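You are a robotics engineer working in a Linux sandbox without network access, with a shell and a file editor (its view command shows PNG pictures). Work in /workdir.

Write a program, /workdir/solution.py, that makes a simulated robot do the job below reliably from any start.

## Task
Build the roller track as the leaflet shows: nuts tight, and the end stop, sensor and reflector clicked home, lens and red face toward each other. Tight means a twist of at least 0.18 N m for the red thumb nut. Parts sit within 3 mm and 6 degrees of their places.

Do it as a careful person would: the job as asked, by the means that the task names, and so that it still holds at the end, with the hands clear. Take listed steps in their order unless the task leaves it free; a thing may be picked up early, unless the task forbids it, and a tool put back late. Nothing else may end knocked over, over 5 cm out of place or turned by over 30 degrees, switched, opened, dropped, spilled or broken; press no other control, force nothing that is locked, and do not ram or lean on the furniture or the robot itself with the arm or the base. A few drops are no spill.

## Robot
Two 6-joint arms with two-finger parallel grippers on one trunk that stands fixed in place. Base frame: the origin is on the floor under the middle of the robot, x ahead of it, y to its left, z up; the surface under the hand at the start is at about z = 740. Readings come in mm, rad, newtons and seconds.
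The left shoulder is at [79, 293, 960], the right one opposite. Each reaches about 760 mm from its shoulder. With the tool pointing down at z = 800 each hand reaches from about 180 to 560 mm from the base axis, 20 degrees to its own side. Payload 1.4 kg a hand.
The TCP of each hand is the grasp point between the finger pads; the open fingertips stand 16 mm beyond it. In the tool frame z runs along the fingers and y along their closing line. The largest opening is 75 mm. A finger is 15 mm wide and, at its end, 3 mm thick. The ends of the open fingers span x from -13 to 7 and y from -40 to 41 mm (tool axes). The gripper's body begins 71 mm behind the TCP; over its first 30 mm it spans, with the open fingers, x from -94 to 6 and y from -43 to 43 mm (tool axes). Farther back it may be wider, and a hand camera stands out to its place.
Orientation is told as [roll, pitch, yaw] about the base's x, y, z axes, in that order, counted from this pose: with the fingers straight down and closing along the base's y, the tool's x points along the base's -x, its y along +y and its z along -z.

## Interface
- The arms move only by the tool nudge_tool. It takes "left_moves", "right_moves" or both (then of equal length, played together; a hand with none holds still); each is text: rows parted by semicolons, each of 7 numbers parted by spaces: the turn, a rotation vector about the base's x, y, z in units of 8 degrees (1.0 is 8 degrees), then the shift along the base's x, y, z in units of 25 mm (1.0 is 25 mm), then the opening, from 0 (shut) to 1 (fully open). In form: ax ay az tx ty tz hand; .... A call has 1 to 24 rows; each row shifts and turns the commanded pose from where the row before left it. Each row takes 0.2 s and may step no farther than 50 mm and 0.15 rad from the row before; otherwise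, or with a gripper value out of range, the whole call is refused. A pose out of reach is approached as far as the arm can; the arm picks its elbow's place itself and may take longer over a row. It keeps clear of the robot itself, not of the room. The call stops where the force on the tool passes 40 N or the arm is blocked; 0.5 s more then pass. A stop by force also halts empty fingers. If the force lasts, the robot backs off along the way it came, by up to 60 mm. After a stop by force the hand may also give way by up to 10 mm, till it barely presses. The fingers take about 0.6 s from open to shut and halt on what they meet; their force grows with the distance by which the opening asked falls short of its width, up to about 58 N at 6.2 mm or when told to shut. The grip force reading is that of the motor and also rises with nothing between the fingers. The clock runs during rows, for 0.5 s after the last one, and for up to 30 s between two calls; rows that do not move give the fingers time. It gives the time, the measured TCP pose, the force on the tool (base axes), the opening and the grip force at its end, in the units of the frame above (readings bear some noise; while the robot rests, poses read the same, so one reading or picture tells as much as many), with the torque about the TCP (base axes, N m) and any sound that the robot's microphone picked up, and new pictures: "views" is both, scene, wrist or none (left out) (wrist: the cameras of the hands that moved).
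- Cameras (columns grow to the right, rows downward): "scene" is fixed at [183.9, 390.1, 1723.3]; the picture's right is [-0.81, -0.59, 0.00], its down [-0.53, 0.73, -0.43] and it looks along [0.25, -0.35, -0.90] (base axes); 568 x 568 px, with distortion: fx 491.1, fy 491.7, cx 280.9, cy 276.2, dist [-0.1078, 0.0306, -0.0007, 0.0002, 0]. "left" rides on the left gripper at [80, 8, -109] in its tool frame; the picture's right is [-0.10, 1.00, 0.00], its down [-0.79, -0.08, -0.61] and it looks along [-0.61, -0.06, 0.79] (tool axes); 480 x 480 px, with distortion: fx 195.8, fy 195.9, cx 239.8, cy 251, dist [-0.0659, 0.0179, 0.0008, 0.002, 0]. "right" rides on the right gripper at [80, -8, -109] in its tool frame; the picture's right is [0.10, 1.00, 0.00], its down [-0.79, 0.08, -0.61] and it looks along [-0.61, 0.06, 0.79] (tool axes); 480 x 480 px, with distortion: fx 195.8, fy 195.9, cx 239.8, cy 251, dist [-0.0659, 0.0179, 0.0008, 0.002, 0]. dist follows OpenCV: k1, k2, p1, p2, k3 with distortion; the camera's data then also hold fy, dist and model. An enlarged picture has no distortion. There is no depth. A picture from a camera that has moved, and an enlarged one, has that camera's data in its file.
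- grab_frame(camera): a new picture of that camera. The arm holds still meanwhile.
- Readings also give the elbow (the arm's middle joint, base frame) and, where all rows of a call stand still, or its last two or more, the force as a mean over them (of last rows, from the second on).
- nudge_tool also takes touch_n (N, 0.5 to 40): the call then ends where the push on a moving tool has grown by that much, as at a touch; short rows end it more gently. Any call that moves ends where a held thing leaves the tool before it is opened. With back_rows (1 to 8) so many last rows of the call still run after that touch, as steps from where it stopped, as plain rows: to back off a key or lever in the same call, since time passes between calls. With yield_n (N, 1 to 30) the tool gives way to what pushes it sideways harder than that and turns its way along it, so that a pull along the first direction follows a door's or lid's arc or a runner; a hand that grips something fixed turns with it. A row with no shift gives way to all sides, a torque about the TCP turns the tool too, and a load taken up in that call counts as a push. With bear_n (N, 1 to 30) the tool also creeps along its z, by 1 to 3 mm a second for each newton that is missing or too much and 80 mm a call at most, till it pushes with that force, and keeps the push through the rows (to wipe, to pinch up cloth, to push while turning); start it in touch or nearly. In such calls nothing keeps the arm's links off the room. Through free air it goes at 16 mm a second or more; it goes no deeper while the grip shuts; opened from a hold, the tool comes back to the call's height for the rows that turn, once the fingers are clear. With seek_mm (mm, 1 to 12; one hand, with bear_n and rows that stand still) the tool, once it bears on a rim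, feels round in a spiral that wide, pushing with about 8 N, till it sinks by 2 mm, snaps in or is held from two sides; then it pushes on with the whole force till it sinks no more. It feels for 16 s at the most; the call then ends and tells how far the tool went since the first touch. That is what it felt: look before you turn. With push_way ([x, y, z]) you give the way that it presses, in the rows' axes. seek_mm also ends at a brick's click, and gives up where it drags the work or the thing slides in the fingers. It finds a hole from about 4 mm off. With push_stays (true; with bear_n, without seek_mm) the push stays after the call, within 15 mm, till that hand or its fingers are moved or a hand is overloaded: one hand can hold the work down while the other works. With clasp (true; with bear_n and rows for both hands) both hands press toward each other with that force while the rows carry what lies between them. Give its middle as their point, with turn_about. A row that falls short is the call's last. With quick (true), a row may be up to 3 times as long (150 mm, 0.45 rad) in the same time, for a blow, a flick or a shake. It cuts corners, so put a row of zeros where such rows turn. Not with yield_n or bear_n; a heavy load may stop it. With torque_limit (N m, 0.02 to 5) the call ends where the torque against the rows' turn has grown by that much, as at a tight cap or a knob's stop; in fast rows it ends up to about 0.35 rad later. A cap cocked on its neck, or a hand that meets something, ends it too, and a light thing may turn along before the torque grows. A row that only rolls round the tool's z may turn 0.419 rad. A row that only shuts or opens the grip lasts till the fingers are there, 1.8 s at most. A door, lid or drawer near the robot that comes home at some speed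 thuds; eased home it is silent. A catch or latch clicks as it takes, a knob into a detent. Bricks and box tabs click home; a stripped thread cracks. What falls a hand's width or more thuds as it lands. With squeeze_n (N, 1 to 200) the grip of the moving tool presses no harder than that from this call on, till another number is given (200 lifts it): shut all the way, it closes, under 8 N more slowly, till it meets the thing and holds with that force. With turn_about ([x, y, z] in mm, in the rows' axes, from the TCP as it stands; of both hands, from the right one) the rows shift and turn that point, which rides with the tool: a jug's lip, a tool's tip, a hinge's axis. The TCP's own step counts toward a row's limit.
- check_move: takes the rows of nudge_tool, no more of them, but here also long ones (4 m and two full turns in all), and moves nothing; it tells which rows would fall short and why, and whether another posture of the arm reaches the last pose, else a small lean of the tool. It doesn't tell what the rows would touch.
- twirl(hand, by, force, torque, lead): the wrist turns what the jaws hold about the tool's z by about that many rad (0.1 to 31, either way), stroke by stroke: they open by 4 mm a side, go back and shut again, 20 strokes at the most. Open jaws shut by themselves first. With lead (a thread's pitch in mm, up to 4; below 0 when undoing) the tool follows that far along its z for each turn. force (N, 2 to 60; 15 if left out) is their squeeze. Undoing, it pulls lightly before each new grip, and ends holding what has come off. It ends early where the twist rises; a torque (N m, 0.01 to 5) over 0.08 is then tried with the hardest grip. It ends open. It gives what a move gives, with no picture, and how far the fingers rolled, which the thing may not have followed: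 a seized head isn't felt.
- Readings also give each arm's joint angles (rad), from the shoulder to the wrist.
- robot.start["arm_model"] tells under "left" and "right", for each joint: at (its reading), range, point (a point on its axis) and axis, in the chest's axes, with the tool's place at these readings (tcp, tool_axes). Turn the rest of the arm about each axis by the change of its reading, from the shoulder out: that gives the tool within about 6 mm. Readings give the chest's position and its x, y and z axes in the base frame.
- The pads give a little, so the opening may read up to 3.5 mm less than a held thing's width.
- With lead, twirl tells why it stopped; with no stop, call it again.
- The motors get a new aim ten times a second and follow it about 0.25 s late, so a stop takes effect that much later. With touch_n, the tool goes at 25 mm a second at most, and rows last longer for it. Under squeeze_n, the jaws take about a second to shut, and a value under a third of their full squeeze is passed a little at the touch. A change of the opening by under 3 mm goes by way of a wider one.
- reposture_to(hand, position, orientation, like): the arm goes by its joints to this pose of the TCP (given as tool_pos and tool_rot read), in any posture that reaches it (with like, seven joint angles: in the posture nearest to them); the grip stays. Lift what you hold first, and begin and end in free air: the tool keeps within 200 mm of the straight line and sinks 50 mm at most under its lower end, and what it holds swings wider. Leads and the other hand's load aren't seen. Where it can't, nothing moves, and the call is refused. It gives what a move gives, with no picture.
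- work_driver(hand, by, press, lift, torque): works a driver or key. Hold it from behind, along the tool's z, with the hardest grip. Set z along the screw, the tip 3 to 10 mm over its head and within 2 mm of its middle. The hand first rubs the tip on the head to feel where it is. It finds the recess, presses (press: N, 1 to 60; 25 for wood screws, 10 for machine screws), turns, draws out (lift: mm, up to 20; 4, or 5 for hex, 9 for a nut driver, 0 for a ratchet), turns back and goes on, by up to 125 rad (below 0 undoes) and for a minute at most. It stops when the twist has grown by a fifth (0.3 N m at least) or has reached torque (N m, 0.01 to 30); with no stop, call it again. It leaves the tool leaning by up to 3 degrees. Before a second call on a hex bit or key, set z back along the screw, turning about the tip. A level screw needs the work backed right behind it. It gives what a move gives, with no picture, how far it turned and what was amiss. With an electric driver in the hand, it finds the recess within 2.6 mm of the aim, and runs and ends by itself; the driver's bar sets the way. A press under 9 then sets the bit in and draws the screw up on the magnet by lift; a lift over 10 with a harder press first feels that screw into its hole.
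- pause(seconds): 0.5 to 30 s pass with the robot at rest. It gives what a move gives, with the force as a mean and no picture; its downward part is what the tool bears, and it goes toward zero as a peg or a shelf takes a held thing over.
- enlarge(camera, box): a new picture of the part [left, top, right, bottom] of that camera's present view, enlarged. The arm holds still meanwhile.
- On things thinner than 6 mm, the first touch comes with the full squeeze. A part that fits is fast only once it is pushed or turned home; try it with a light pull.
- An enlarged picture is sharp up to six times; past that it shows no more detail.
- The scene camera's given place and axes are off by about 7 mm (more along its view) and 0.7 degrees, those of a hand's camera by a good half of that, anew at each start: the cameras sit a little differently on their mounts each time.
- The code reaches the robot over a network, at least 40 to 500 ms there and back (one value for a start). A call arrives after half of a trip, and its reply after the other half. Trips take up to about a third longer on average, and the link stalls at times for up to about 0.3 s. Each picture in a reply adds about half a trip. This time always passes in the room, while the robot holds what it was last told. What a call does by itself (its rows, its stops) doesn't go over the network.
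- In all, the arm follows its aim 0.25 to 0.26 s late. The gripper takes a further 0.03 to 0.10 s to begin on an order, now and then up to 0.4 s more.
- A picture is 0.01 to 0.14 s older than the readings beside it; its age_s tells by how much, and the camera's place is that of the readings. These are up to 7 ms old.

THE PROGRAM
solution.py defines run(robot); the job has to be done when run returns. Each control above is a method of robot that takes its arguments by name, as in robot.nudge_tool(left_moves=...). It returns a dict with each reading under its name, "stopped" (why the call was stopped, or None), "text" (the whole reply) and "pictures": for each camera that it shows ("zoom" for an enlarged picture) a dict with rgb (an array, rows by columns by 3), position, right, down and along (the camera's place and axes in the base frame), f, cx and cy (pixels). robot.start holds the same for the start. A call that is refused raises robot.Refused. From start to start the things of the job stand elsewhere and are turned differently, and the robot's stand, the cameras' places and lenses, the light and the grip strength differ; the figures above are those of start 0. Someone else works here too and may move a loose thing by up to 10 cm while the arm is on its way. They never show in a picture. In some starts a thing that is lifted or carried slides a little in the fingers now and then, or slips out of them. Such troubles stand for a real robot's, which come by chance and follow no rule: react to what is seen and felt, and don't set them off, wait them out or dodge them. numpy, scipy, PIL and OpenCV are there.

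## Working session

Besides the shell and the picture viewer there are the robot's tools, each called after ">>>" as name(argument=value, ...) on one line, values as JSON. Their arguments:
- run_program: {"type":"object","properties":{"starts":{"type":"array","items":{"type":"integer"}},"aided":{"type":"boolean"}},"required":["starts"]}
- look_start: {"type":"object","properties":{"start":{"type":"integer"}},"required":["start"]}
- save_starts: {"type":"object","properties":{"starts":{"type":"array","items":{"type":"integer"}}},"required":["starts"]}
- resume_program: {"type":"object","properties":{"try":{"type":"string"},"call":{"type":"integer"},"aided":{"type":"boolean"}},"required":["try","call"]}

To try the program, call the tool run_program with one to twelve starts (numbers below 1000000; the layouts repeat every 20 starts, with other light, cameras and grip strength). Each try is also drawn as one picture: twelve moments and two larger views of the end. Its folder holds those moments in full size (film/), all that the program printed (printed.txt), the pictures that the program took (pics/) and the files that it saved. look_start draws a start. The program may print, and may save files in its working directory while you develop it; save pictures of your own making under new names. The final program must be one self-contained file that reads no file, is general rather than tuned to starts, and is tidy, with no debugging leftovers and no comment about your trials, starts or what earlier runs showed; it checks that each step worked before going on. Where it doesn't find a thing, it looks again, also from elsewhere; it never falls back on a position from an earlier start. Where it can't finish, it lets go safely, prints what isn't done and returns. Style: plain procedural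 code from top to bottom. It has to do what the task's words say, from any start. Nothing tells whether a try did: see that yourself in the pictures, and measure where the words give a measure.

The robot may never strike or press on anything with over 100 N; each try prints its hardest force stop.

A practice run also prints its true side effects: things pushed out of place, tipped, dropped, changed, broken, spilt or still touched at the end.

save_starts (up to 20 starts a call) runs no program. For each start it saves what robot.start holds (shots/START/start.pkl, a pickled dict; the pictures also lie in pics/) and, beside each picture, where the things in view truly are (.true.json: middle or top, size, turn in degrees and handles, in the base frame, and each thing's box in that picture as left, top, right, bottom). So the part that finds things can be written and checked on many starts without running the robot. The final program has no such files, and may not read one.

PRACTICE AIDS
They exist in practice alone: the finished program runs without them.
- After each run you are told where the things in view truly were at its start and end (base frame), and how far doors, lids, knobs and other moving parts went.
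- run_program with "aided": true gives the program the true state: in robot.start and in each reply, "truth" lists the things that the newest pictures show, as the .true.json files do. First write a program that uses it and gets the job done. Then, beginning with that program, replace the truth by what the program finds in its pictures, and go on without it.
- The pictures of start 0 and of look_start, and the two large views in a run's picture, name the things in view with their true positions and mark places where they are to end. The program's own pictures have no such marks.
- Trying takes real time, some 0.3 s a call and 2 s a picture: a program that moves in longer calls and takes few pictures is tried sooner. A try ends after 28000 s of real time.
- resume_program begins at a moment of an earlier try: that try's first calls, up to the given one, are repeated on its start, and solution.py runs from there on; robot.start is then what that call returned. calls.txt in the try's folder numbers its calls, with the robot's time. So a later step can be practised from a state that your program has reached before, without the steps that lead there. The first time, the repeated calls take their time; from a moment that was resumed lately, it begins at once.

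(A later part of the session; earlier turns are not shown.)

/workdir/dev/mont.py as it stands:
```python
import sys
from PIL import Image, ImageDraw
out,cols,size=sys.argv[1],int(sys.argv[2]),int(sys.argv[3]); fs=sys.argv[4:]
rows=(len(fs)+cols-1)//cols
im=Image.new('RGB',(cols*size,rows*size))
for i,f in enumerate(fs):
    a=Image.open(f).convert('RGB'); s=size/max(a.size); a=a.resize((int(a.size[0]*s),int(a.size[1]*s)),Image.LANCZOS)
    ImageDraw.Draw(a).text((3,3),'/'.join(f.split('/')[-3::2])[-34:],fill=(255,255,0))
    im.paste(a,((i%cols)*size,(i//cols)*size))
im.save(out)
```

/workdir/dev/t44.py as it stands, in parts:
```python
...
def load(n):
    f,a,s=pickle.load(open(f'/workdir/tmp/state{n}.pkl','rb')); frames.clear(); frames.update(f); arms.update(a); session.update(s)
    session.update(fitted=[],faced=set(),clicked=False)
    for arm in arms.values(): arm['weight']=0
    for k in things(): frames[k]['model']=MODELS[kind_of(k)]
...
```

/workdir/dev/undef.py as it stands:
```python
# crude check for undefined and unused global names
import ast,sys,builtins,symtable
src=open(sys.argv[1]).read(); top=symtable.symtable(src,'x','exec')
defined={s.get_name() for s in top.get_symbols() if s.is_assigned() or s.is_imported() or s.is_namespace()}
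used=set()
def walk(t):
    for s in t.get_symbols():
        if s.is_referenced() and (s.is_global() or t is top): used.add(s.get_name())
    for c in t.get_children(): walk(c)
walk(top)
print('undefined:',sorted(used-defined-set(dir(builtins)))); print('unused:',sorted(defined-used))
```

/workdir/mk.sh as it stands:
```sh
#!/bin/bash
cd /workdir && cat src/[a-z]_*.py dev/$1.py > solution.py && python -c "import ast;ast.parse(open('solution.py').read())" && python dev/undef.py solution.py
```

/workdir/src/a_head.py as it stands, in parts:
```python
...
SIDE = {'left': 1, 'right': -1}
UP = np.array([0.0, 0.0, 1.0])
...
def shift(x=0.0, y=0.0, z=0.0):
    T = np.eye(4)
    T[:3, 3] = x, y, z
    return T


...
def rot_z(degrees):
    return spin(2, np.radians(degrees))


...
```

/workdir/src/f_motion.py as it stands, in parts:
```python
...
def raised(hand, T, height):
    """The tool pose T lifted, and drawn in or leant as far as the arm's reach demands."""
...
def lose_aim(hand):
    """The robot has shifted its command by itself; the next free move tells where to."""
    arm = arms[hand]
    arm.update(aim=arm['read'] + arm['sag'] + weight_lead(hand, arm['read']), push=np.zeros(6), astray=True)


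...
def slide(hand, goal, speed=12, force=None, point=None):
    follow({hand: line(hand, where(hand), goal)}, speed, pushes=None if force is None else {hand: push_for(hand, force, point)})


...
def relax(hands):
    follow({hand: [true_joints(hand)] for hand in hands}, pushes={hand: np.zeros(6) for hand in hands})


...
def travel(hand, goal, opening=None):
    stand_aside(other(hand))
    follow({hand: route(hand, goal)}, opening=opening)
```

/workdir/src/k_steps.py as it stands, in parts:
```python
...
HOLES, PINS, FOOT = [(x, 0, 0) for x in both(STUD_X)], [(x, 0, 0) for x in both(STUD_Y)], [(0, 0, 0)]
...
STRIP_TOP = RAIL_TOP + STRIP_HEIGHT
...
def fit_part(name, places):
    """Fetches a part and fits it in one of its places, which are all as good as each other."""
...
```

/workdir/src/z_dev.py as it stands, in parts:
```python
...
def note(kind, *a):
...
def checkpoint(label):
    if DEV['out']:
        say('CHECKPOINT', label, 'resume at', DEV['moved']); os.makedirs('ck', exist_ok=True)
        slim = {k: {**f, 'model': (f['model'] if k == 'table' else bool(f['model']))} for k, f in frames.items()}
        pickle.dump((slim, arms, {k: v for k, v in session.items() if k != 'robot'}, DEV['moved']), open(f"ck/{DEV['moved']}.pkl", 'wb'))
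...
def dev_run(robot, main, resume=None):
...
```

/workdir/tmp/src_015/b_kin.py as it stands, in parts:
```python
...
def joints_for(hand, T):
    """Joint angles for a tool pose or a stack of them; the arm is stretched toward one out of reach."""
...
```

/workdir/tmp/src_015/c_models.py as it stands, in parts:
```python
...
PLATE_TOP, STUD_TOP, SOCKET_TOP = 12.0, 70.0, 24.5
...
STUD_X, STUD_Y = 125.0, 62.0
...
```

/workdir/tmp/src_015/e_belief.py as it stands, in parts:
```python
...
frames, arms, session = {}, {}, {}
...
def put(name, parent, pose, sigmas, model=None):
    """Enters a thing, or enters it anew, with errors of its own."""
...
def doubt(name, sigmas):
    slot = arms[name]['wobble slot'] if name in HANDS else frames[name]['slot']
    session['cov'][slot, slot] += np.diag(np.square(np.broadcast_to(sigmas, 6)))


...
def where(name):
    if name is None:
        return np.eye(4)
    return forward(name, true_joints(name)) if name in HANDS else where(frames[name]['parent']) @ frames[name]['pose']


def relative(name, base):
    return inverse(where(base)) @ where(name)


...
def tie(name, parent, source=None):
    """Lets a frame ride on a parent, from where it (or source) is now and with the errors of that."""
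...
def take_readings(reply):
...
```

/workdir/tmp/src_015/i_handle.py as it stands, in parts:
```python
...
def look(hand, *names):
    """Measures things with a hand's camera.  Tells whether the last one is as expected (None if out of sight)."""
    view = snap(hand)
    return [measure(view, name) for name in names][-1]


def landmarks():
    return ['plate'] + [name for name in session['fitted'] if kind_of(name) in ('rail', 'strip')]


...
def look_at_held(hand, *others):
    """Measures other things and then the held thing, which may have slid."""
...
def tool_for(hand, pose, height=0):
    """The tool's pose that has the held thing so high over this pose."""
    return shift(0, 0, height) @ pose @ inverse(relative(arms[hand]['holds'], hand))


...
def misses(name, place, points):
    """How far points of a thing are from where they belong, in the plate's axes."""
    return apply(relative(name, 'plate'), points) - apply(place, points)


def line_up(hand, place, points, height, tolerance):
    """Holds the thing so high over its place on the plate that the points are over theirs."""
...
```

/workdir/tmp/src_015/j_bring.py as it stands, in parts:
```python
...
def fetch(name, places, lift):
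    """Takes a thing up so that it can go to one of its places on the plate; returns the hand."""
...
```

```bash
cd /workdir; cat > lg.sh <<'EOF'
#!/bin/bash
# lg.sh RUN [from] [to]
awk -v a=${2:-0} -v b=${3:-99999} '!($1+0>0) || ($1>=a && $1<=b)' /workdir/runs/$1*/log.txt | grep -v -e '  arrive' -e '  fit' -e candidate -e ' held .* \[' -e '^  *[~^]' | sed "s/np.float64//g; s/, 'final.*}/}/; s/'//g" | cut -c1-${W:-200}
EOF
chmod +x lg.sh; ls runs | tail -3; W=420 ./lg.sh 019; W=260 ./lg.sh 020
```

```text
018_start2
019_start3
020_start5
 180    0.0 LOADED /workdir/runs/015_start3/ck/180.pkl 0.0010880941549458178
 180    0.0 take right nut 1 {pitch: 0, width: 25.4, opening: 37.4} [552.39, -214.94, 739.72] 0.02
 193  305.9 miss nut 1 [-0.18, 3.4, -2.48, -0.01, -0.0, -0.0]
 194  307.2 width nut 1 23.8
 196  309.4 park nut 1 [370.0, -280.0, 739.73] 180.0
 201  322.9 landed nut 1 [-4.48, -0.6, -0.1, 0.0, 0.01, -0.0]
 205  327.8 drag right strip 1 [624.63, -278.25, 739.51] [-0.99, -0.11, 0.0] 40 19.999999999999993 0.0
 210  337.8 touch strip 1 [1.1, 1.1, 2.02, -0.0, -0.01, 0.0] [1.0, -0.8, 1.9]
 214  343.5 dragged strip 1 39.3225038302869 [588.9, -285.27, 739.48] 97.55766429151751
 214  343.5 take right strip 1 {pitch: 20, width: 16, opening: 25} [588.9, -285.27, 739.48] 0.18
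 225  365.2 miss strip 1 [-0.77, 4.03, -3.37, -0.02, 0.0, 0.02]
 226  366.5 width strip 1 15.2
 231  379.6 CHECKPOINT strip 1 held resume at 230
 236  385.1 line strip 1 28.0 [[0.97, -0.12, -4.99], [0.97, -0.98, -4.17]]
 240  389.0 line strip 1 28.0 [[1.06, -1.11, -3.36], [1.06, -0.57, -2.86]]
 244  392.9 line strip 1 28.0 [[-0.22, 0.39, 2.11], [-0.22, 0.48, 0.49]]
 246  395.8 pressed strip 1 [[-1.74, 2.18, 4.78], [-1.94, -0.46, 14.5]]
 248  398.1 home strip 1 3 [[-2.18, 1.82, 3.53], [-2.19, -0.11, 3.15]]
 250  400.2 home strip 1 6 [[-2.38, 1.33, 3.24], [-2.39, -0.04, 2.65]]
 252  402.3 home strip 1 10 [[-2.14, 1.79, -2.92], [-2.18, -0.13, 1.26]]
 256  407.7 FITTED strip 1 True [[-1.72, 2.13, -4.8], [-1.82, 0.34, 1.9]]
 256  407.7 TROUBLE the strip 1 has not stayed in its place
 256  407.7 take left strip 1 {pitch: 0, width: 16, opening: 28} [456.02, 76.27, 787.99] 0.0
 264  425.8 miss strip 1 [0.38, 0.14, -0.08, 0.0, -0.01, 0.01]
 265  427.1 width strip 1 15.0
 269  431.1 CHECKPOINT strip 1 held resume at 268
 274  436.6 line strip 1 28.0 [[-0.58, -0.08, -1.67], [-0.59, -0.27, 0.18]]
 276  438.8 pressed strip 1 [[-1.44, 0.08, 13.2], [-1.44, 0.43, 13.81]]
 278  441.3 home strip 1 3 [[-1.92, 0.22, 10.15], [-1.94, -0.07, 7.01]]
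 280  443.5 home strip 1 6 [[-0.28, 0.16, -0.74], [-0.33, 0.28, 4.4]]
 282  445.1 home strip 1 10 [[-1.82, 0.1, -2.15], [-1.83, 0.19, -4.49]]
 286  450.4 FITTED strip 1 True [[-1.8, 0.02, -2.54], [-1.8, -0.46, -2.87]]
 286  450.4 CHECKPOINT strip 1 fitted resume at 285
 286  450.4 drag right strip 2 [700.44, -294.53, 739.35] [-0.99, -0.11, 0.0] 80 35.0 0.1
 296  471.3 touch strip 2 [2.32, -0.19, 3.29, 0.0, -0.01, 0.0] [3.4, 0.0, 1.2]
 303  480.9 dragged strip 2 81.61511885149349 [617.68, -314.98, 738.99] 96.32896684037945
 303  480.9 drag right strip 2 [617.68, -314.98, 738.99] [-0.99, -0.11, 0.0] 20 19.999999999999993 0.0
 309  490.8 touch strip 2 [2.96, -1.57, 1.17, 0.0, -0.01, -0.0] [-4.9, 1.0, 1.5]
 313  496.3 dragged strip 2 17.891600528282854 [596.9, -317.7, 734.87] 97.00916508575582
 313  496.3 take right nut 3 {pitch: 15, width: 25.4, opening: 37.4} [562.07, -427.14, 738.94] 0.03
 320  511.9 miss nut 3 [-0.67, -0.08, -0.83, -0.0, -0.0, 0.0]
 321  513.2 width nut 3 24.2
 323  515.3 park nut 3 [453.66, 15.93, 798.18] 61.048497448061916
 328  524.8 line nut 3 5 [[0.86, -0.31, -1.28]]
 329  526.6 landed nut 3 [-0.83, -1.88, -1.8, -0.0, 0.01, -0.0]
 333  531.3 drag right strip 2 [597.13, -317.09, 734.75] [-0.99, -0.12, -0.01] 20 19.999999999999993 0.01
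 340  545.2 touch strip 2 [1.22, 2.78, 1.4, 0.0, -0.0, 0.0] [-3.7, 0.3, 1.8]
 344  550.5 dragged strip 2 17.37633023422462 [577.6, -318.88, 734.61] 92.89875281439531
 344  550.5 drag right strip 2 [577.6, -318.88, 734.61] [-1.0, -0.05, -0.01] 20 19.999999999999993 0.0
 349  558.5 touch strip 2 [1.32, 1.33, 2.22, -0.0, -0.01, 0.0] [-2.3, 0.3, 2.1]
 353  563.9 dragged strip 2 16.355714833033506 [560.74, -319.58, 734.48] 89.1258038868326
 353  563.9 TROUBLE there is no way to fetch the strip 2
 353  563.9 TROUBLE there is no way to fetch the strip 2
 353  563.9 TROUBLE there is no way to fetch the strip 2
 353  563.9 TROUBLE there is no way to fetch the strip 2
 353  563.9 TROUBLE there is no way to fetch the strip 2
 353  563.9 GAVE UP there is no way to fetch the strip 2
 160    0.0 LOADED /workdir/runs/015_start5/ck/160.pkl 0.0010255372695762155
 160    0.0 take right stop {pitch: 0, width: 8.0, opening: 22.0} [415.26, -317.19, 748.53] 0.0
 166  208.4 miss stop [0.9, -0.94, 0.51, -0.0, 0.0, 0.0]
 167  209.6 width stop 7.0
 171  215.2 TROUBLE the stop cannot be seen in the fingers
 173  216.4 TROUBLE the stop cannot be seen in the fingers
 175  217.6 TROUBLE the stop cannot be seen in the fingers
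 177  218.9 TROUBLE the stop cannot be seen in the fingers
 179  220.1 TROUBLE the stop cannot be seen in the fingers
 179  220.1 GAVE UP the stop cannot be seen in the fingers
```

```bash
cd /workdir && awk '$1>=226 && $1<=286' runs/019_start3/log.txt | grep -e '  fit' -e ' held' | cut -c1-110 | awk '$1==228||$1==244||$1==252||$1==256||$1==286'; awk '$1>=160 && $1<=173' runs/020_start5/log.txt | grep -e '  fit' -e ' held' | cut -c1-110
```

```text
 228  368.6   fit strip 1 ov10 share 0.98 sup 0.77 n 56 surprise 3.1 slack 0
 228  368.6 held strip 1 [-41.63   0.91  33.91] [-179.8   20.    -0.7]
 244  392.9   fit plate ov14 share 0.84 sup 0.19 n 120 surprise 1.4 slack 4
 244  392.9   fit rail 1 ov14 share 1.00 sup 1.00 n 17 surprise 0.1 slack 0
 244  392.9   fit rail 2 ov14 share 0.83 sup 0.81 n 92 surprise 1.5 slack 0
 244  392.9   fit strip 1 ov14 share 1.00 sup 0.76 n 67 surprise 0.1 slack 0
 244  392.9 held strip 1 [-42.09   0.76  32.28] [-179.4   19.4   -0.5]
 252  402.3   fit plate ov18 share 0.85 sup 0.38 n 140 surprise 1.3 slack 0
 252  402.3   fit rail 1 ov18 share 1.00 sup 1.00 n 20 surprise 1.2 slack 0
 252  402.3   fit rail 2 ov18 share 0.71 sup 0.49 n 42 surprise 1.5 slack 4
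 252  402.3   fit strip 1 ov18 share 0.96 sup 0.94 n 57 surprise 11.3 slack 0
 252  402.3 held strip 1 [-42.19   0.58  32.21] [-179.1   20.8   -0.3]
 256  407.7   fit plate ov19 share 0.79 sup 0.26 n 121 surprise 3.7 slack 0
 256  407.7   fit rail 1 ov19 share 0.91 sup 0.81 n 11 surprise 0.9 slack 0
 256  407.7   fit rail 2 ov19 share 0.84 sup 0.62 n 82 surprise 7.4 slack 0
 256  407.7   fit strip 1 ov19 share 0.97 sup 0.86 n 80 surprise 3.4 slack 0
 286  450.4   fit plate ov29 share 0.93 sup 0.65 n 108 surprise 0.6 slack 0
 286  450.4   fit rail 1 ov29 share 0.00 sup 0.00 n 0 surprise 0.0 slack 0
 286  450.4   fit rail 2 ov29 share 0.79 sup 0.74 n 80 surprise 0.2 slack 0
 286  450.4   fit strip 1 ov29 share 1.00 sup 1.00 n 114 surprise 0.8 slack 0
 163  204.4   fit stop ov0 share 0.82 sup 0.69 n 22 surprise 0.5 slack 0
 165  206.2   fit stop ov1 share 0.88 sup 0.77 n 25 surprise 0.3 slack 0
 169  211.6   fit stop ov2 share 0.72 sup 0.75 n 18 surprise 2.8 slack 10
 169  211.6 held stop [10.4  -2.9  39.22] [179.9  -0.3 179.2]
 171  215.2   fit plate ov3 share 0.96 sup 0.71 n 214 surprise 1.7 slack 0
 171  215.2   fit rail 1 ov3 share 1.00 sup 1.00 n 99 surprise 2.3 slack 0
 171  215.2   fit rail 2 ov3 share 1.00 sup 1.00 n 104 surprise 3.3 slack 0
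 171  215.2   fit stop ov3 share 0.00 sup 0.00 n 0 surprise 0.0 slack 0
 171  215.2   fit stop ov3 share 0.00 sup 0.00 n 0 surprise 0.0 slack 0
 173  216.4   fit plate ov4 share 0.94 sup 0.70 n 218 surprise 1.2 slack 0
 173  216.4   fit rail 1 ov4 share 1.00 sup 1.00 n 91 surprise 1.1 slack 0
 173  216.4   fit rail 2 ov4 share 0.98 sup 0.96 n 109 surprise 0.5 slack 0
 173  216.4   fit stop ov4 share 0.00 sup 0.00 n 0 surprise 0.0 slack 0
 173  216.4   fit stop ov4 share 0.00 sup 0.00 n 0 surprise 0.0 slack 0
```

```bash
cd /workdir && python dev/mont.py tmp/m.png 3 600 runs/019_start3/ov/{0014,0019,0029}.jpg runs/020_start5/ov/{0001,0002,0003}.jpg
```

```text
(no output)
```

View /workdir/tmp/m.png

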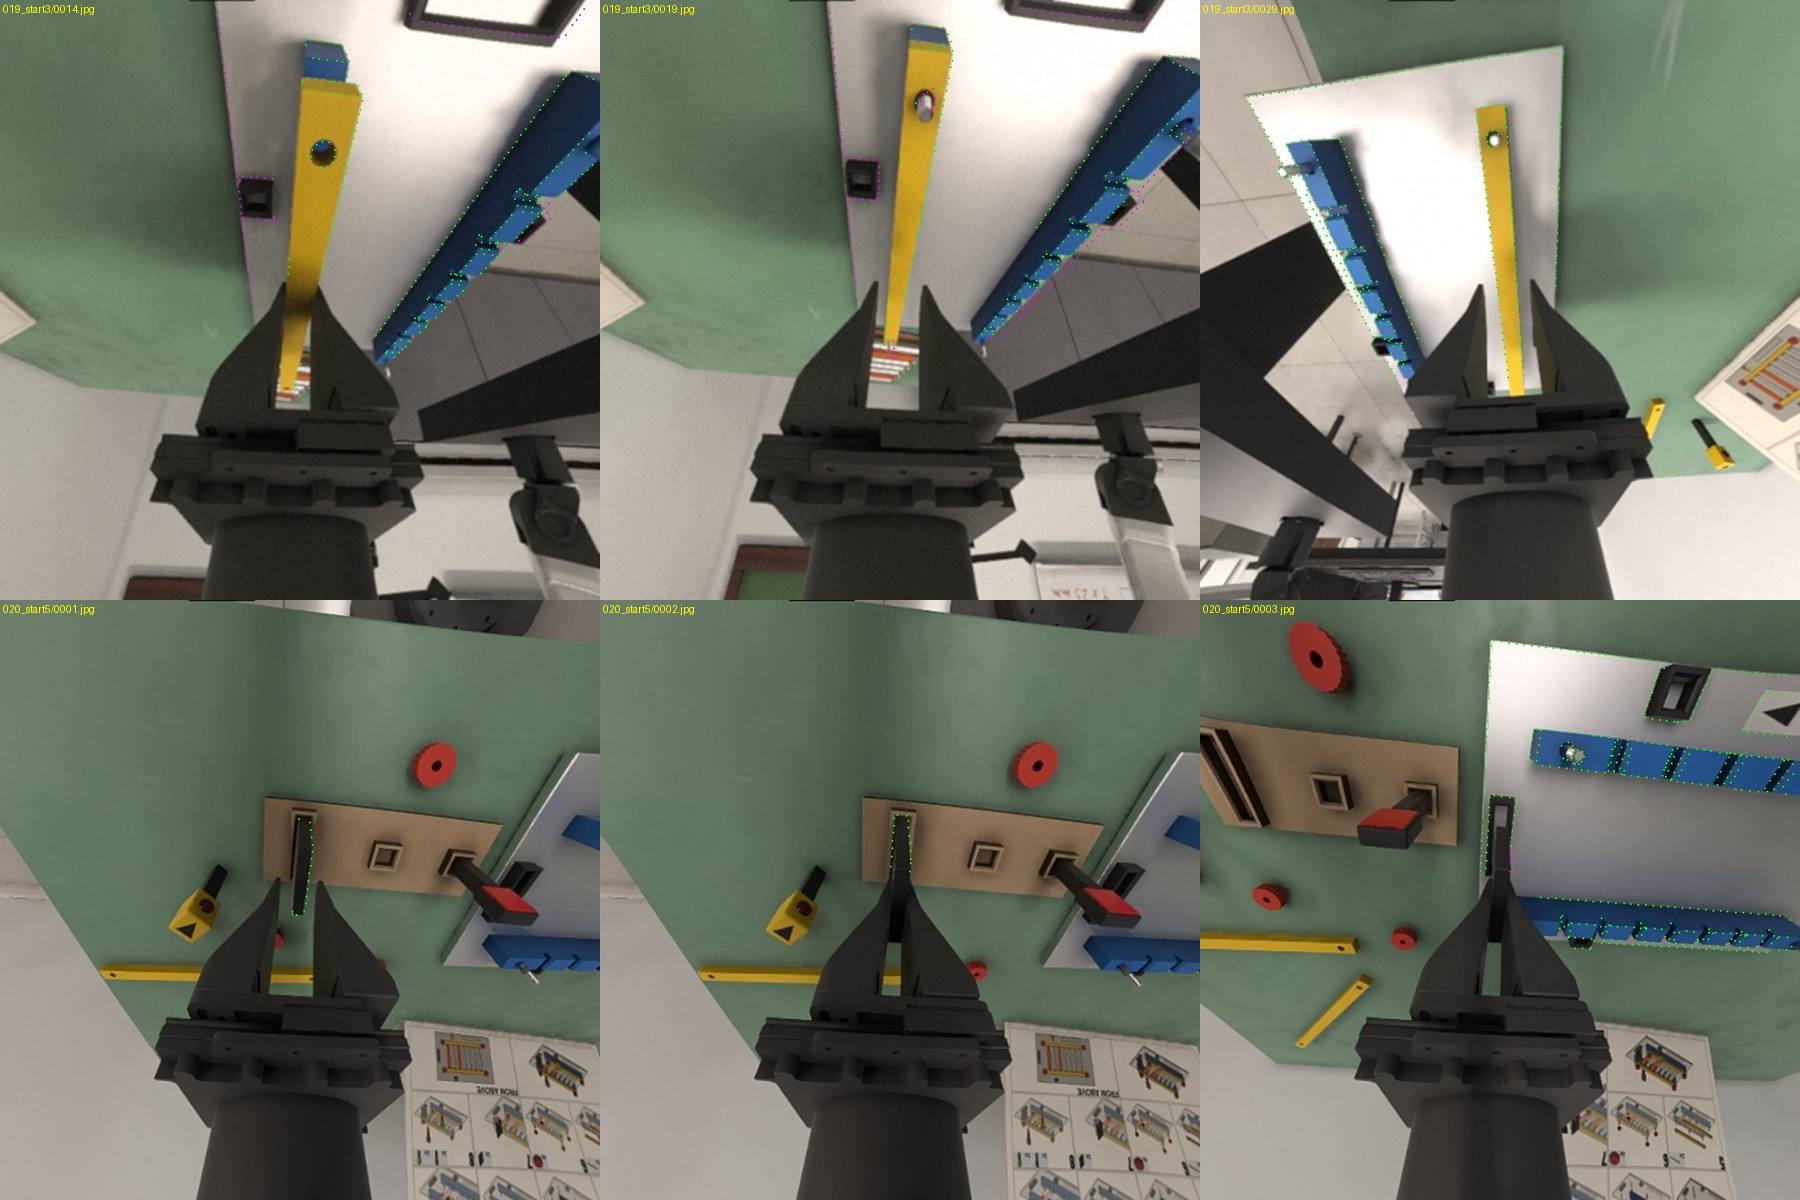

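```bash
cd /workdir && cat > dev/r3.py <<'EOF'
def main(robot):
    doubt('plate',(1,1,2,0.01,0.01,0.005)); doubt('table',(0,0,2,0,0,0))
    places=[shift(STUD_X,STUD_Y,STRIP_TOP)@rot_z(t) for t in range(0,360,15)]
    fit_part('nut 2',places)
def run(robot): dev_run(robot, main, True)
EOF
./mk.sh r3
```

```text
undefined: []
unused: ['bear', 'begin', 'bring_plate', 'build', 'find_everything', 'on_table', 'run', 'sigmas_of', 'wrap']
```

>>> resume_program(try="019_start3", call=285)

```text
start 3: the program ran to its end; ended at 517 s after 24 calls; force stops 0; side effects: track nut2 is still touched; picture: runs/021_start3/film.png
truly, at the start (base frame, mm): notched rail middle [620.0, 411.0, 757.0], turned -80.0 degrees; guide strip middle [614.0, -284.0, 746.0], turned -85.0 degrees; notched rail middle [732.0, 413.0, 757.0], turned -91.0 degrees; guide strip middle [689.0, -302.0, 746.0], turned -84.0 degrees; steel roller middle [470.0, 443.0, 760.0], turned -101.0 degrees; steel roller middle [483.0, 514.0, 760.0], turned -101.0 degrees; steel roller middle [444.0, 302.0, 760.0], turned -101.0 degrees; steel roller middle [463.0, 408.0, 760.0], turned -101.0 degrees; orange roller middle [450.0, 337.0, 760.0], turned -101.0 degrees; steel roller middle [457.0, 373.0, 760.0], turned -101.0 degrees; orange roller middle [477.0, 478.0, 760.0], turned -101.0 degrees; red thumb nut middle [405.0, -258.0, 747.0], turned 15.0 degrees; red thumb nut middle [417.0, -99.0, 747.0], turned -89.0 degrees; red thumb nut middle [549.0, -430.0, 747.0], turned 40.0 degrees; red thumb nut middle [543.0, -221.0, 747.0], turned -170.0 degrees; end stop middle [475.0, -305.0, 776.0], turned -90.0 degrees
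truly, at the end (base frame, mm): notched rail middle [453.0, 73.0, 769.0], turned 90.0 degrees; guide strip middle [452.0, 74.0, 792.0], turned 90.0 degrees; notched rail middle [329.0, 71.0, 767.0], turned 90.0 degrees; guide strip middle [689.0, -302.0, 746.0], turned -84.0 degrees; steel roller middle [470.0, 443.0, 760.0], turned -101.0 degrees; steel roller middle [483.0, 514.0, 760.0], turned -101.0 degrees; steel roller middle [444.0, 302.0, 760.0], turned -101.0 degrees; steel roller middle [463.0, 408.0, 760.0], turned -101.0 degrees; orange roller middle [450.0, 337.0, 760.0], turned -101.0 degrees; steel roller middle [457.0, 373.0, 760.0], turned -101.0 degrees; orange roller middle [477.0, 478.0, 760.0], turned -101.0 degrees; red thumb nut middle [405.0, -258.0, 747.0], turned 15.0 degrees; red thumb nut middle [453.0, -52.0, 811.0], turned 90.0 degrees; red thumb nut middle [549.0, -430.0, 747.0], turned 40.0 degrees; red thumb nut middle [357.0, -284.0, 747.0], turned 13.0 degrees; yellow sensor middle [771.0, -244.0, 779.0], turned -18.0 degrees
, line 1919, in fit_part
    screw_on(hand, place)
    ~~~~~~~~^^^^^^^^^^^^^
  File "solution.py", line 1906, in screw_on
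    raise KeyError
KeyError

real 75 s
```

```bash
cd /workdir; W=700 ./lg.sh 021; grep -e '  fit nut' -e ' held' runs/021*/log.txt | cut -c1-120
```

```text
 285    0.0 LOADED /workdir/runs/019_start3/ck/285.pkl 0.0013095095103416998
 285    0.0 take right nut 2 {pitch: 0, width: 25.4, opening: 37.4} [408.67, -141.27, 739.15] 0.0
 295  470.8 miss nut 2 [0.57, -0.05, 1.35, 0.01, -0.0, -0.0]
 296  472.1 width nut 2 24.2
 301  483.2 CHECKPOINT nut 2 held resume at 300
 304  486.5 line nut 2 16.0 [[0.42, -0.18, -2.54]]
 304  486.5 CHECKPOINT nut 2 over resume at 303
 306  488.6 pressed nut 2 [[0.93, 1.18, 5.24]]
 308  516.2 CALL twirl {hand: right, by: 20, lead: 1.0, torque: 0.25} -> the arm has no room for the strokes | fingers rolled: 0.052 / strokes: 3 / stopped: the arm has no room for the strokes [fingers rolled, strokes]
 309  516.2 twirled nut 2 [[0.24, 0.6, 6.11]] 24.6 [4.77, 0.58, 11.0]
 309  516.2 Traceback (most recent call last):
  File "solution.py", line 2056, in dev_run
    main(robot)
  File "solution.py", line 2063, in main
  File "solution.py", line 1919, in fit_part
    screw_on(hand, place)
  File "solution.py", line 1906, in screw_on
    raise KeyError
KeyError

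 289  463.5   fit nut 2 ov0 share 0.90 sup 0.87 n 21 surprise 0.2 slack 0
 291  465.6   fit nut 2 ov1 share 1.00 sup 1.00 n 25 surprise 0.8 slack 0
 298  474.2   fit nut 2 ov2 share 1.00 sup 1.00 n 14 surprise 0.3 slack 0
 298  474.2 held nut 2 [-0.19  0.52 17.57] [180.   -0.4 -59.8]
 301  483.2   fit nut 2 ov3 share 0.91 sup 0.79 n 11 surprise 0.1 slack 0
 301  483.2 held nut 2 [-0.27  0.35 17.76] [-179.8   -0.8  -59.8]
 301  483.2 CHECKPOINT nut 2 held resume at 300
 304  486.5   fit nut 2 ov4 share 1.00 sup 0.84 n 11 surprise 0.1 slack 0
 304  486.5 held nut 2 [-0.31  0.41 17.8 ] [-179.8   -1.   -59.8]
 306  488.6   fit nut 2 ov5 share 0.77 sup 0.74 n 13 surprise 0.5 slack 0
 306  488.6 held nut 2 [-0.5   0.43 17.88] [-179.5   -1.4  -59.9]
 309  516.2   fit nut 2 ov6 share 0.85 sup 0.77 n 13 surprise 0.3 slack 0
```

```bash
cd /workdir && python - <<'EOF'
exec(open('/workdir/dev/vl.py').read())
rec=pickle.load(open('runs/021_start3/rec.pkl','rb'))
for c,k,kw,r in rec[-4:-1]:
    print(c,k); print('\n'.join(l for l in r['text'].split('\n') if not l.startswith(('left','chest'))))
EOF
ls runs/021_start3/film; python dev/mont.py tmp/m.png 3 600 runs/021_start3/ov/000{4,5,6}.jpg
```

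```text
306 grab_frame
taken
307 nudge_tool
time_s: 490.2
right_tool_pos: [456.1, -56.3, 820.8]
right_tool_rot: [-0.03, -0.002, -1.058]
right_wrist_force: [-4.0, -1.3, -1.0]
right_wrist_torque: [-0.01, -0.04, -0.06]
right_gripper_width: 24.2
right_grip_force: 57.2
right_joint angles: [0.457, 0.906, 0.0, 1.152, 1.112, 1.573, 1.517]
right_elbow: [263.9, -199.1, 1122.9]
right joints allow a turn about the tool's z of: [0.524, -3.665]
308 twirl
time_s: 516.2
right_tool_pos: [455.6, -60.2, 808.3]
right_tool_rot: [-0.036, -0.021, -1.59]
right_wrist_force: [1.6, 1.4, -0.6]
right_wrist_torque: [-0.05, -0.06, 0.0]
right_gripper_width: 24.6
right_grip_force: 14.8
right_joint angles: [0.461, 0.829, 0.0, 1.342, 1.012, 1.571, 2.051]
right_elbow: [251.9, -204.9, 1137.8]
fingers rolled: 0.052
strokes: 3
stopped: the arm has no room for the strokes
00_278s.png
01_293s.png
02_309s.png
03_328s.png
04_350s.png
05_369s.png
06_414s.png
07_437s.png
08_462s.png
09_487s.png
10_516s.png
11_517s.png
```

View /workdir/tmp/m.png

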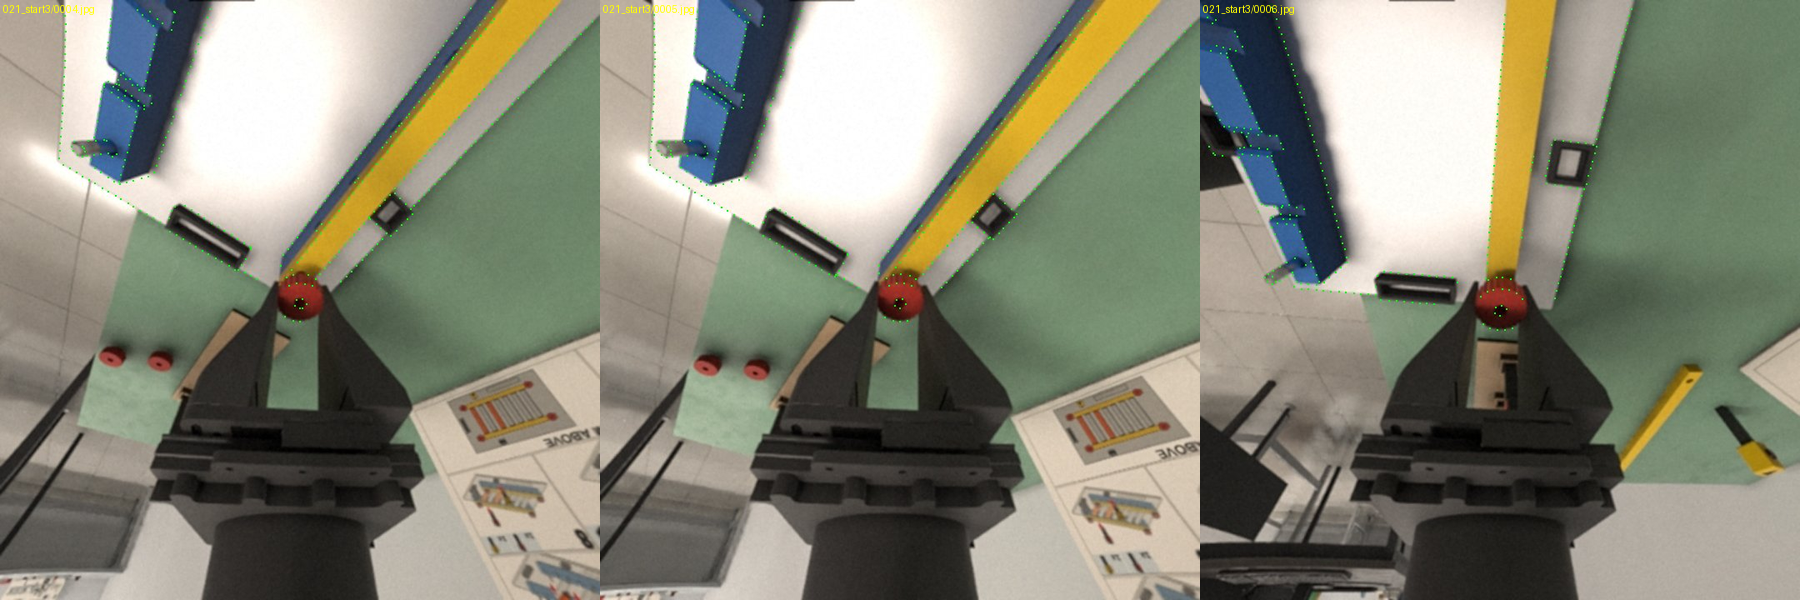

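```bash
cd /workdir && cat > dev/r3.py <<'EOF'
def screw_on(hand, place):
    name = arms[hand]['holds']
    line_up(hand, place, FOOT, STUD_TOP - STRIP_TOP + 4, 1.0)
    slide(hand, tool_for(hand, where('plate') @ place, 5), 3, force=-2 * UP)
    look_at_held(hand, *landmarks())
    note('pressed', name, misses(name, place, FOOT))
    relax([hand])
    checkpoint(name + ' on')
    for by in (3,6,12,20,20):
        reply = take_readings(session['robot'].twirl(hand=hand, by=by, lead=1.0, torque=0.25))
        lose_aim(hand)
        arms[hand]['opening'] = arms[hand]['width']
        tie(name, 'plate')
        put(name, 'plate', place @ shift(0, 0, 4), (0.5, 0.5, 3, 0.01, 0.01, 0.1))
        look(hand, *landmarks(), name)
        note('twirled', name, misses(name, place, FOOT), arms[hand]['width'], relative(hand, 'plate')[:3, 3] - place[:3, 3], arms[hand]['read'], reply['right_wrist_torque'])
    raise KeyError
def main(robot):
    doubt('plate',(1,1,2,0.01,0.01,0.005)); doubt('table',(0,0,2,0,0,0))
    places=[shift(STUD_X,STUD_Y,STRIP_TOP)@rot_z(t) for t in range(0,360,15)]
    name='nut 2'; hand=fetch(name,places,20)
    place=min(places,key=lambda p: abs(-SIDE[hand]*joints_for(hand,tool_for(hand,where('plate')@p))[5]+1.5))
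    travel(hand, raised(hand, tool_for(hand, where('plate') @ place, 12), 22))
    look_at_held(hand, *landmarks())
    screw_on(hand,place)
def run(robot): dev_run(robot, main, True)
EOF
./mk.sh r3
```

```text
undefined: []
unused: ['bear', 'begin', 'bring_plate', 'build', 'find_everything', 'on_table', 'run', 'sigmas_of', 'wrap']
```

>>> resume_program(try="019_start3", call=285)

```text
start 3: the program ran to its end; ended at 514 s after 38 calls; force stops 0; side effects: none; picture: runs/022_start3/film.png
truly, at the start (base frame, mm): notched rail middle [620.0, 411.0, 757.0], turned -80.0 degrees; guide strip middle [614.0, -284.0, 746.0], turned -85.0 degrees; notched rail middle [732.0, 413.0, 757.0], turned -91.0 degrees; guide strip middle [689.0, -302.0, 746.0], turned -84.0 degrees; steel roller middle [470.0, 443.0, 760.0], turned -101.0 degrees; steel roller middle [483.0, 514.0, 760.0], turned -101.0 degrees; steel roller middle [444.0, 302.0, 760.0], turned -101.0 degrees; steel roller middle [463.0, 408.0, 760.0], turned -101.0 degrees; orange roller middle [450.0, 337.0, 760.0], turned -101.0 degrees; steel roller middle [457.0, 373.0, 760.0], turned -101.0 degrees; orange roller middle [477.0, 478.0, 760.0], turned -101.0 degrees; red thumb nut middle [405.0, -258.0, 747.0], turned 15.0 degrees; red thumb nut middle [417.0, -99.0, 747.0], turned -89.0 degrees; red thumb nut middle [549.0, -430.0, 747.0], turned 40.0 degrees; red thumb nut middle [543.0, -221.0, 747.0], turned -170.0 degrees; end stop middle [475.0, -305.0, 776.0], turned -90.0 degrees
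truly, at the end (base frame, mm): notched rail middle [453.0, 73.0, 769.0], turned 90.0 degrees; guide strip middle [452.0, 74.0, 792.0], turned 90.0 degrees; notched rail middle [329.0, 71.0, 767.0], turned 90.0 degrees; guide strip middle [689.0, -302.0, 746.0], turned -84.0 degrees; steel roller middle [470.0, 443.0, 760.0], turned -101.0 degrees; steel roller middle [483.0, 514.0, 760.0], turned -101.0 degrees; steel roller middle [444.0, 302.0, 760.0], turned -101.0 degrees; steel roller middle [463.0, 408.0, 760.0], turned -101.0 degrees; orange roller middle [450.0, 337.0, 760.0], turned -101.0 degrees; steel roller middle [457.0, 373.0, 760.0], turned -101.0 degrees; orange roller middle [477.0, 478.0, 760.0], turned -101.0 degrees; red thumb nut middle [405.0, -258.0, 747.0], turned 15.0 degrees; red thumb nut middle [476.0, -58.0, 760.0], turned 59.0 degrees; red thumb nut middle [549.0, -430.0, 747.0], turned 40.0 degrees; red thumb nut middle [357.0, -284.0, 747.0], turned 13.0 degrees; end stop middle [475.0, -305.0, 776.0], turned -90.0 degrees
on.py", line 2084, in main
    screw_on(hand,place)
    ~~~~~~~~^^^^^^^^^^^^
  File "solution.py", line 2076, in screw_on
    raise KeyError
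KeyError

real 76 s
```

```bash
cd /workdir; W=400 ./lg.sh 022
```

```text
 285    0.0 LOADED /workdir/runs/019_start3/ck/285.pkl 0.0009279465471196957
 285    0.0 take right nut 2 {pitch: 0, width: 25.4, opening: 37.4} [408.67, -141.27, 739.15] 0.0
 296  471.9 miss nut 2 [1.04, -0.55, 0.2, 0.01, -0.01, 0.01]
 297  473.2 width nut 2 24.4
 306  484.8 line nut 2 16.0 [[1.57, -1.27, -0.54]]
 310  488.6 line nut 2 16.0 [[0.54, 1.0, -0.89]]
 312  491.2 pressed nut 2 [[1.09, 2.23, 10.74]]
 313  492.9 CHECKPOINT nut 2 on resume at 313
 314  500.9 CALL twirl {hand: right, by: 3, lead: 1.0, torque: 0.25} -> None | fingers rolled: 3.002 / strokes: 2 [fingers rolled, strokes]
 315  500.9 twirled nut 2 [[-0.0, 0.0, 4.0]] 38.8 [0.64, 5.25, 30.14] [0.47, 0.96, 1.01, 1.21, 1.6, 1.39] [0.01, 0.05, 0.04]
 316  505.8 CALL twirl {hand: right, by: 6, lead: 1.0, torque: 0.25} -> the jaws are shut, and hold nothing | fingers rolled: 0.0 / strokes: 0 / stopped: the jaws are shut, and hold nothing [fingers rolled, strokes]
 317  505.8 twirled nut 2 [[-0.0, 0.0, 4.0]] 0.0 [0.21, 6.28, 28.01] [0.47, 0.96, 1.02, 1.19, 1.6, 1.39] [0.02, 0.04, 0.07]
 318  508.5 CALL twirl {hand: right, by: 12, lead: 1.0, torque: 0.25} -> the jaws are shut, and hold nothing | fingers rolled: 0.0 / strokes: 0 / stopped: the jaws are shut, and hold nothing [fingers rolled, strokes]
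 319  508.5 twirled nut 2 [[-0.0, -0.0, 4.0]] 0.0 [0.26, 6.36, 28.05] [0.47, 0.96, 1.02, 1.19, 1.6, 1.39] [0.05, 0.02, 0.05]
 320  511.3 CALL twirl {hand: right, by: 20, lead: 1.0, torque: 0.25} -> the jaws are shut, and hold nothing | fingers rolled: 0.0 / strokes: 0 / stopped: the jaws are shut, and hold nothing [fingers rolled, strokes]
 321  511.3 twirled nut 2 [[-0.0, -0.0, 4.0]] 0.0 [0.3, 6.39, 28.09] [0.47, 0.96, 1.02, 1.19, 1.6, 1.39] [0.05, 0.03, 0.01]
 322  514.0 CALL twirl {hand: right, by: 20, lead: 1.0, torque: 0.25} -> the jaws are shut, and hold nothing | fingers rolled: 0.0 / strokes: 0 / stopped: the jaws are shut, and hold nothing [fingers rolled, strokes]
 323  514.0 twirled nut 2 [[-0.0, -0.0, 4.0]] 0.0 [0.38, 6.46, 28.12] [0.47, 0.96, 1.02, 1.19, 1.6, 1.39] [0.01, 0.02, 0.04]
 323  514.0 Traceback (most recent call last):
  File "solution.py", line 2056, in dev_run
    main(robot)
  File "solution.py", line 2084, in main
    screw_on(hand,place)
  File "solution.py", line 2076, in screw_on
    raise KeyError
KeyError
```

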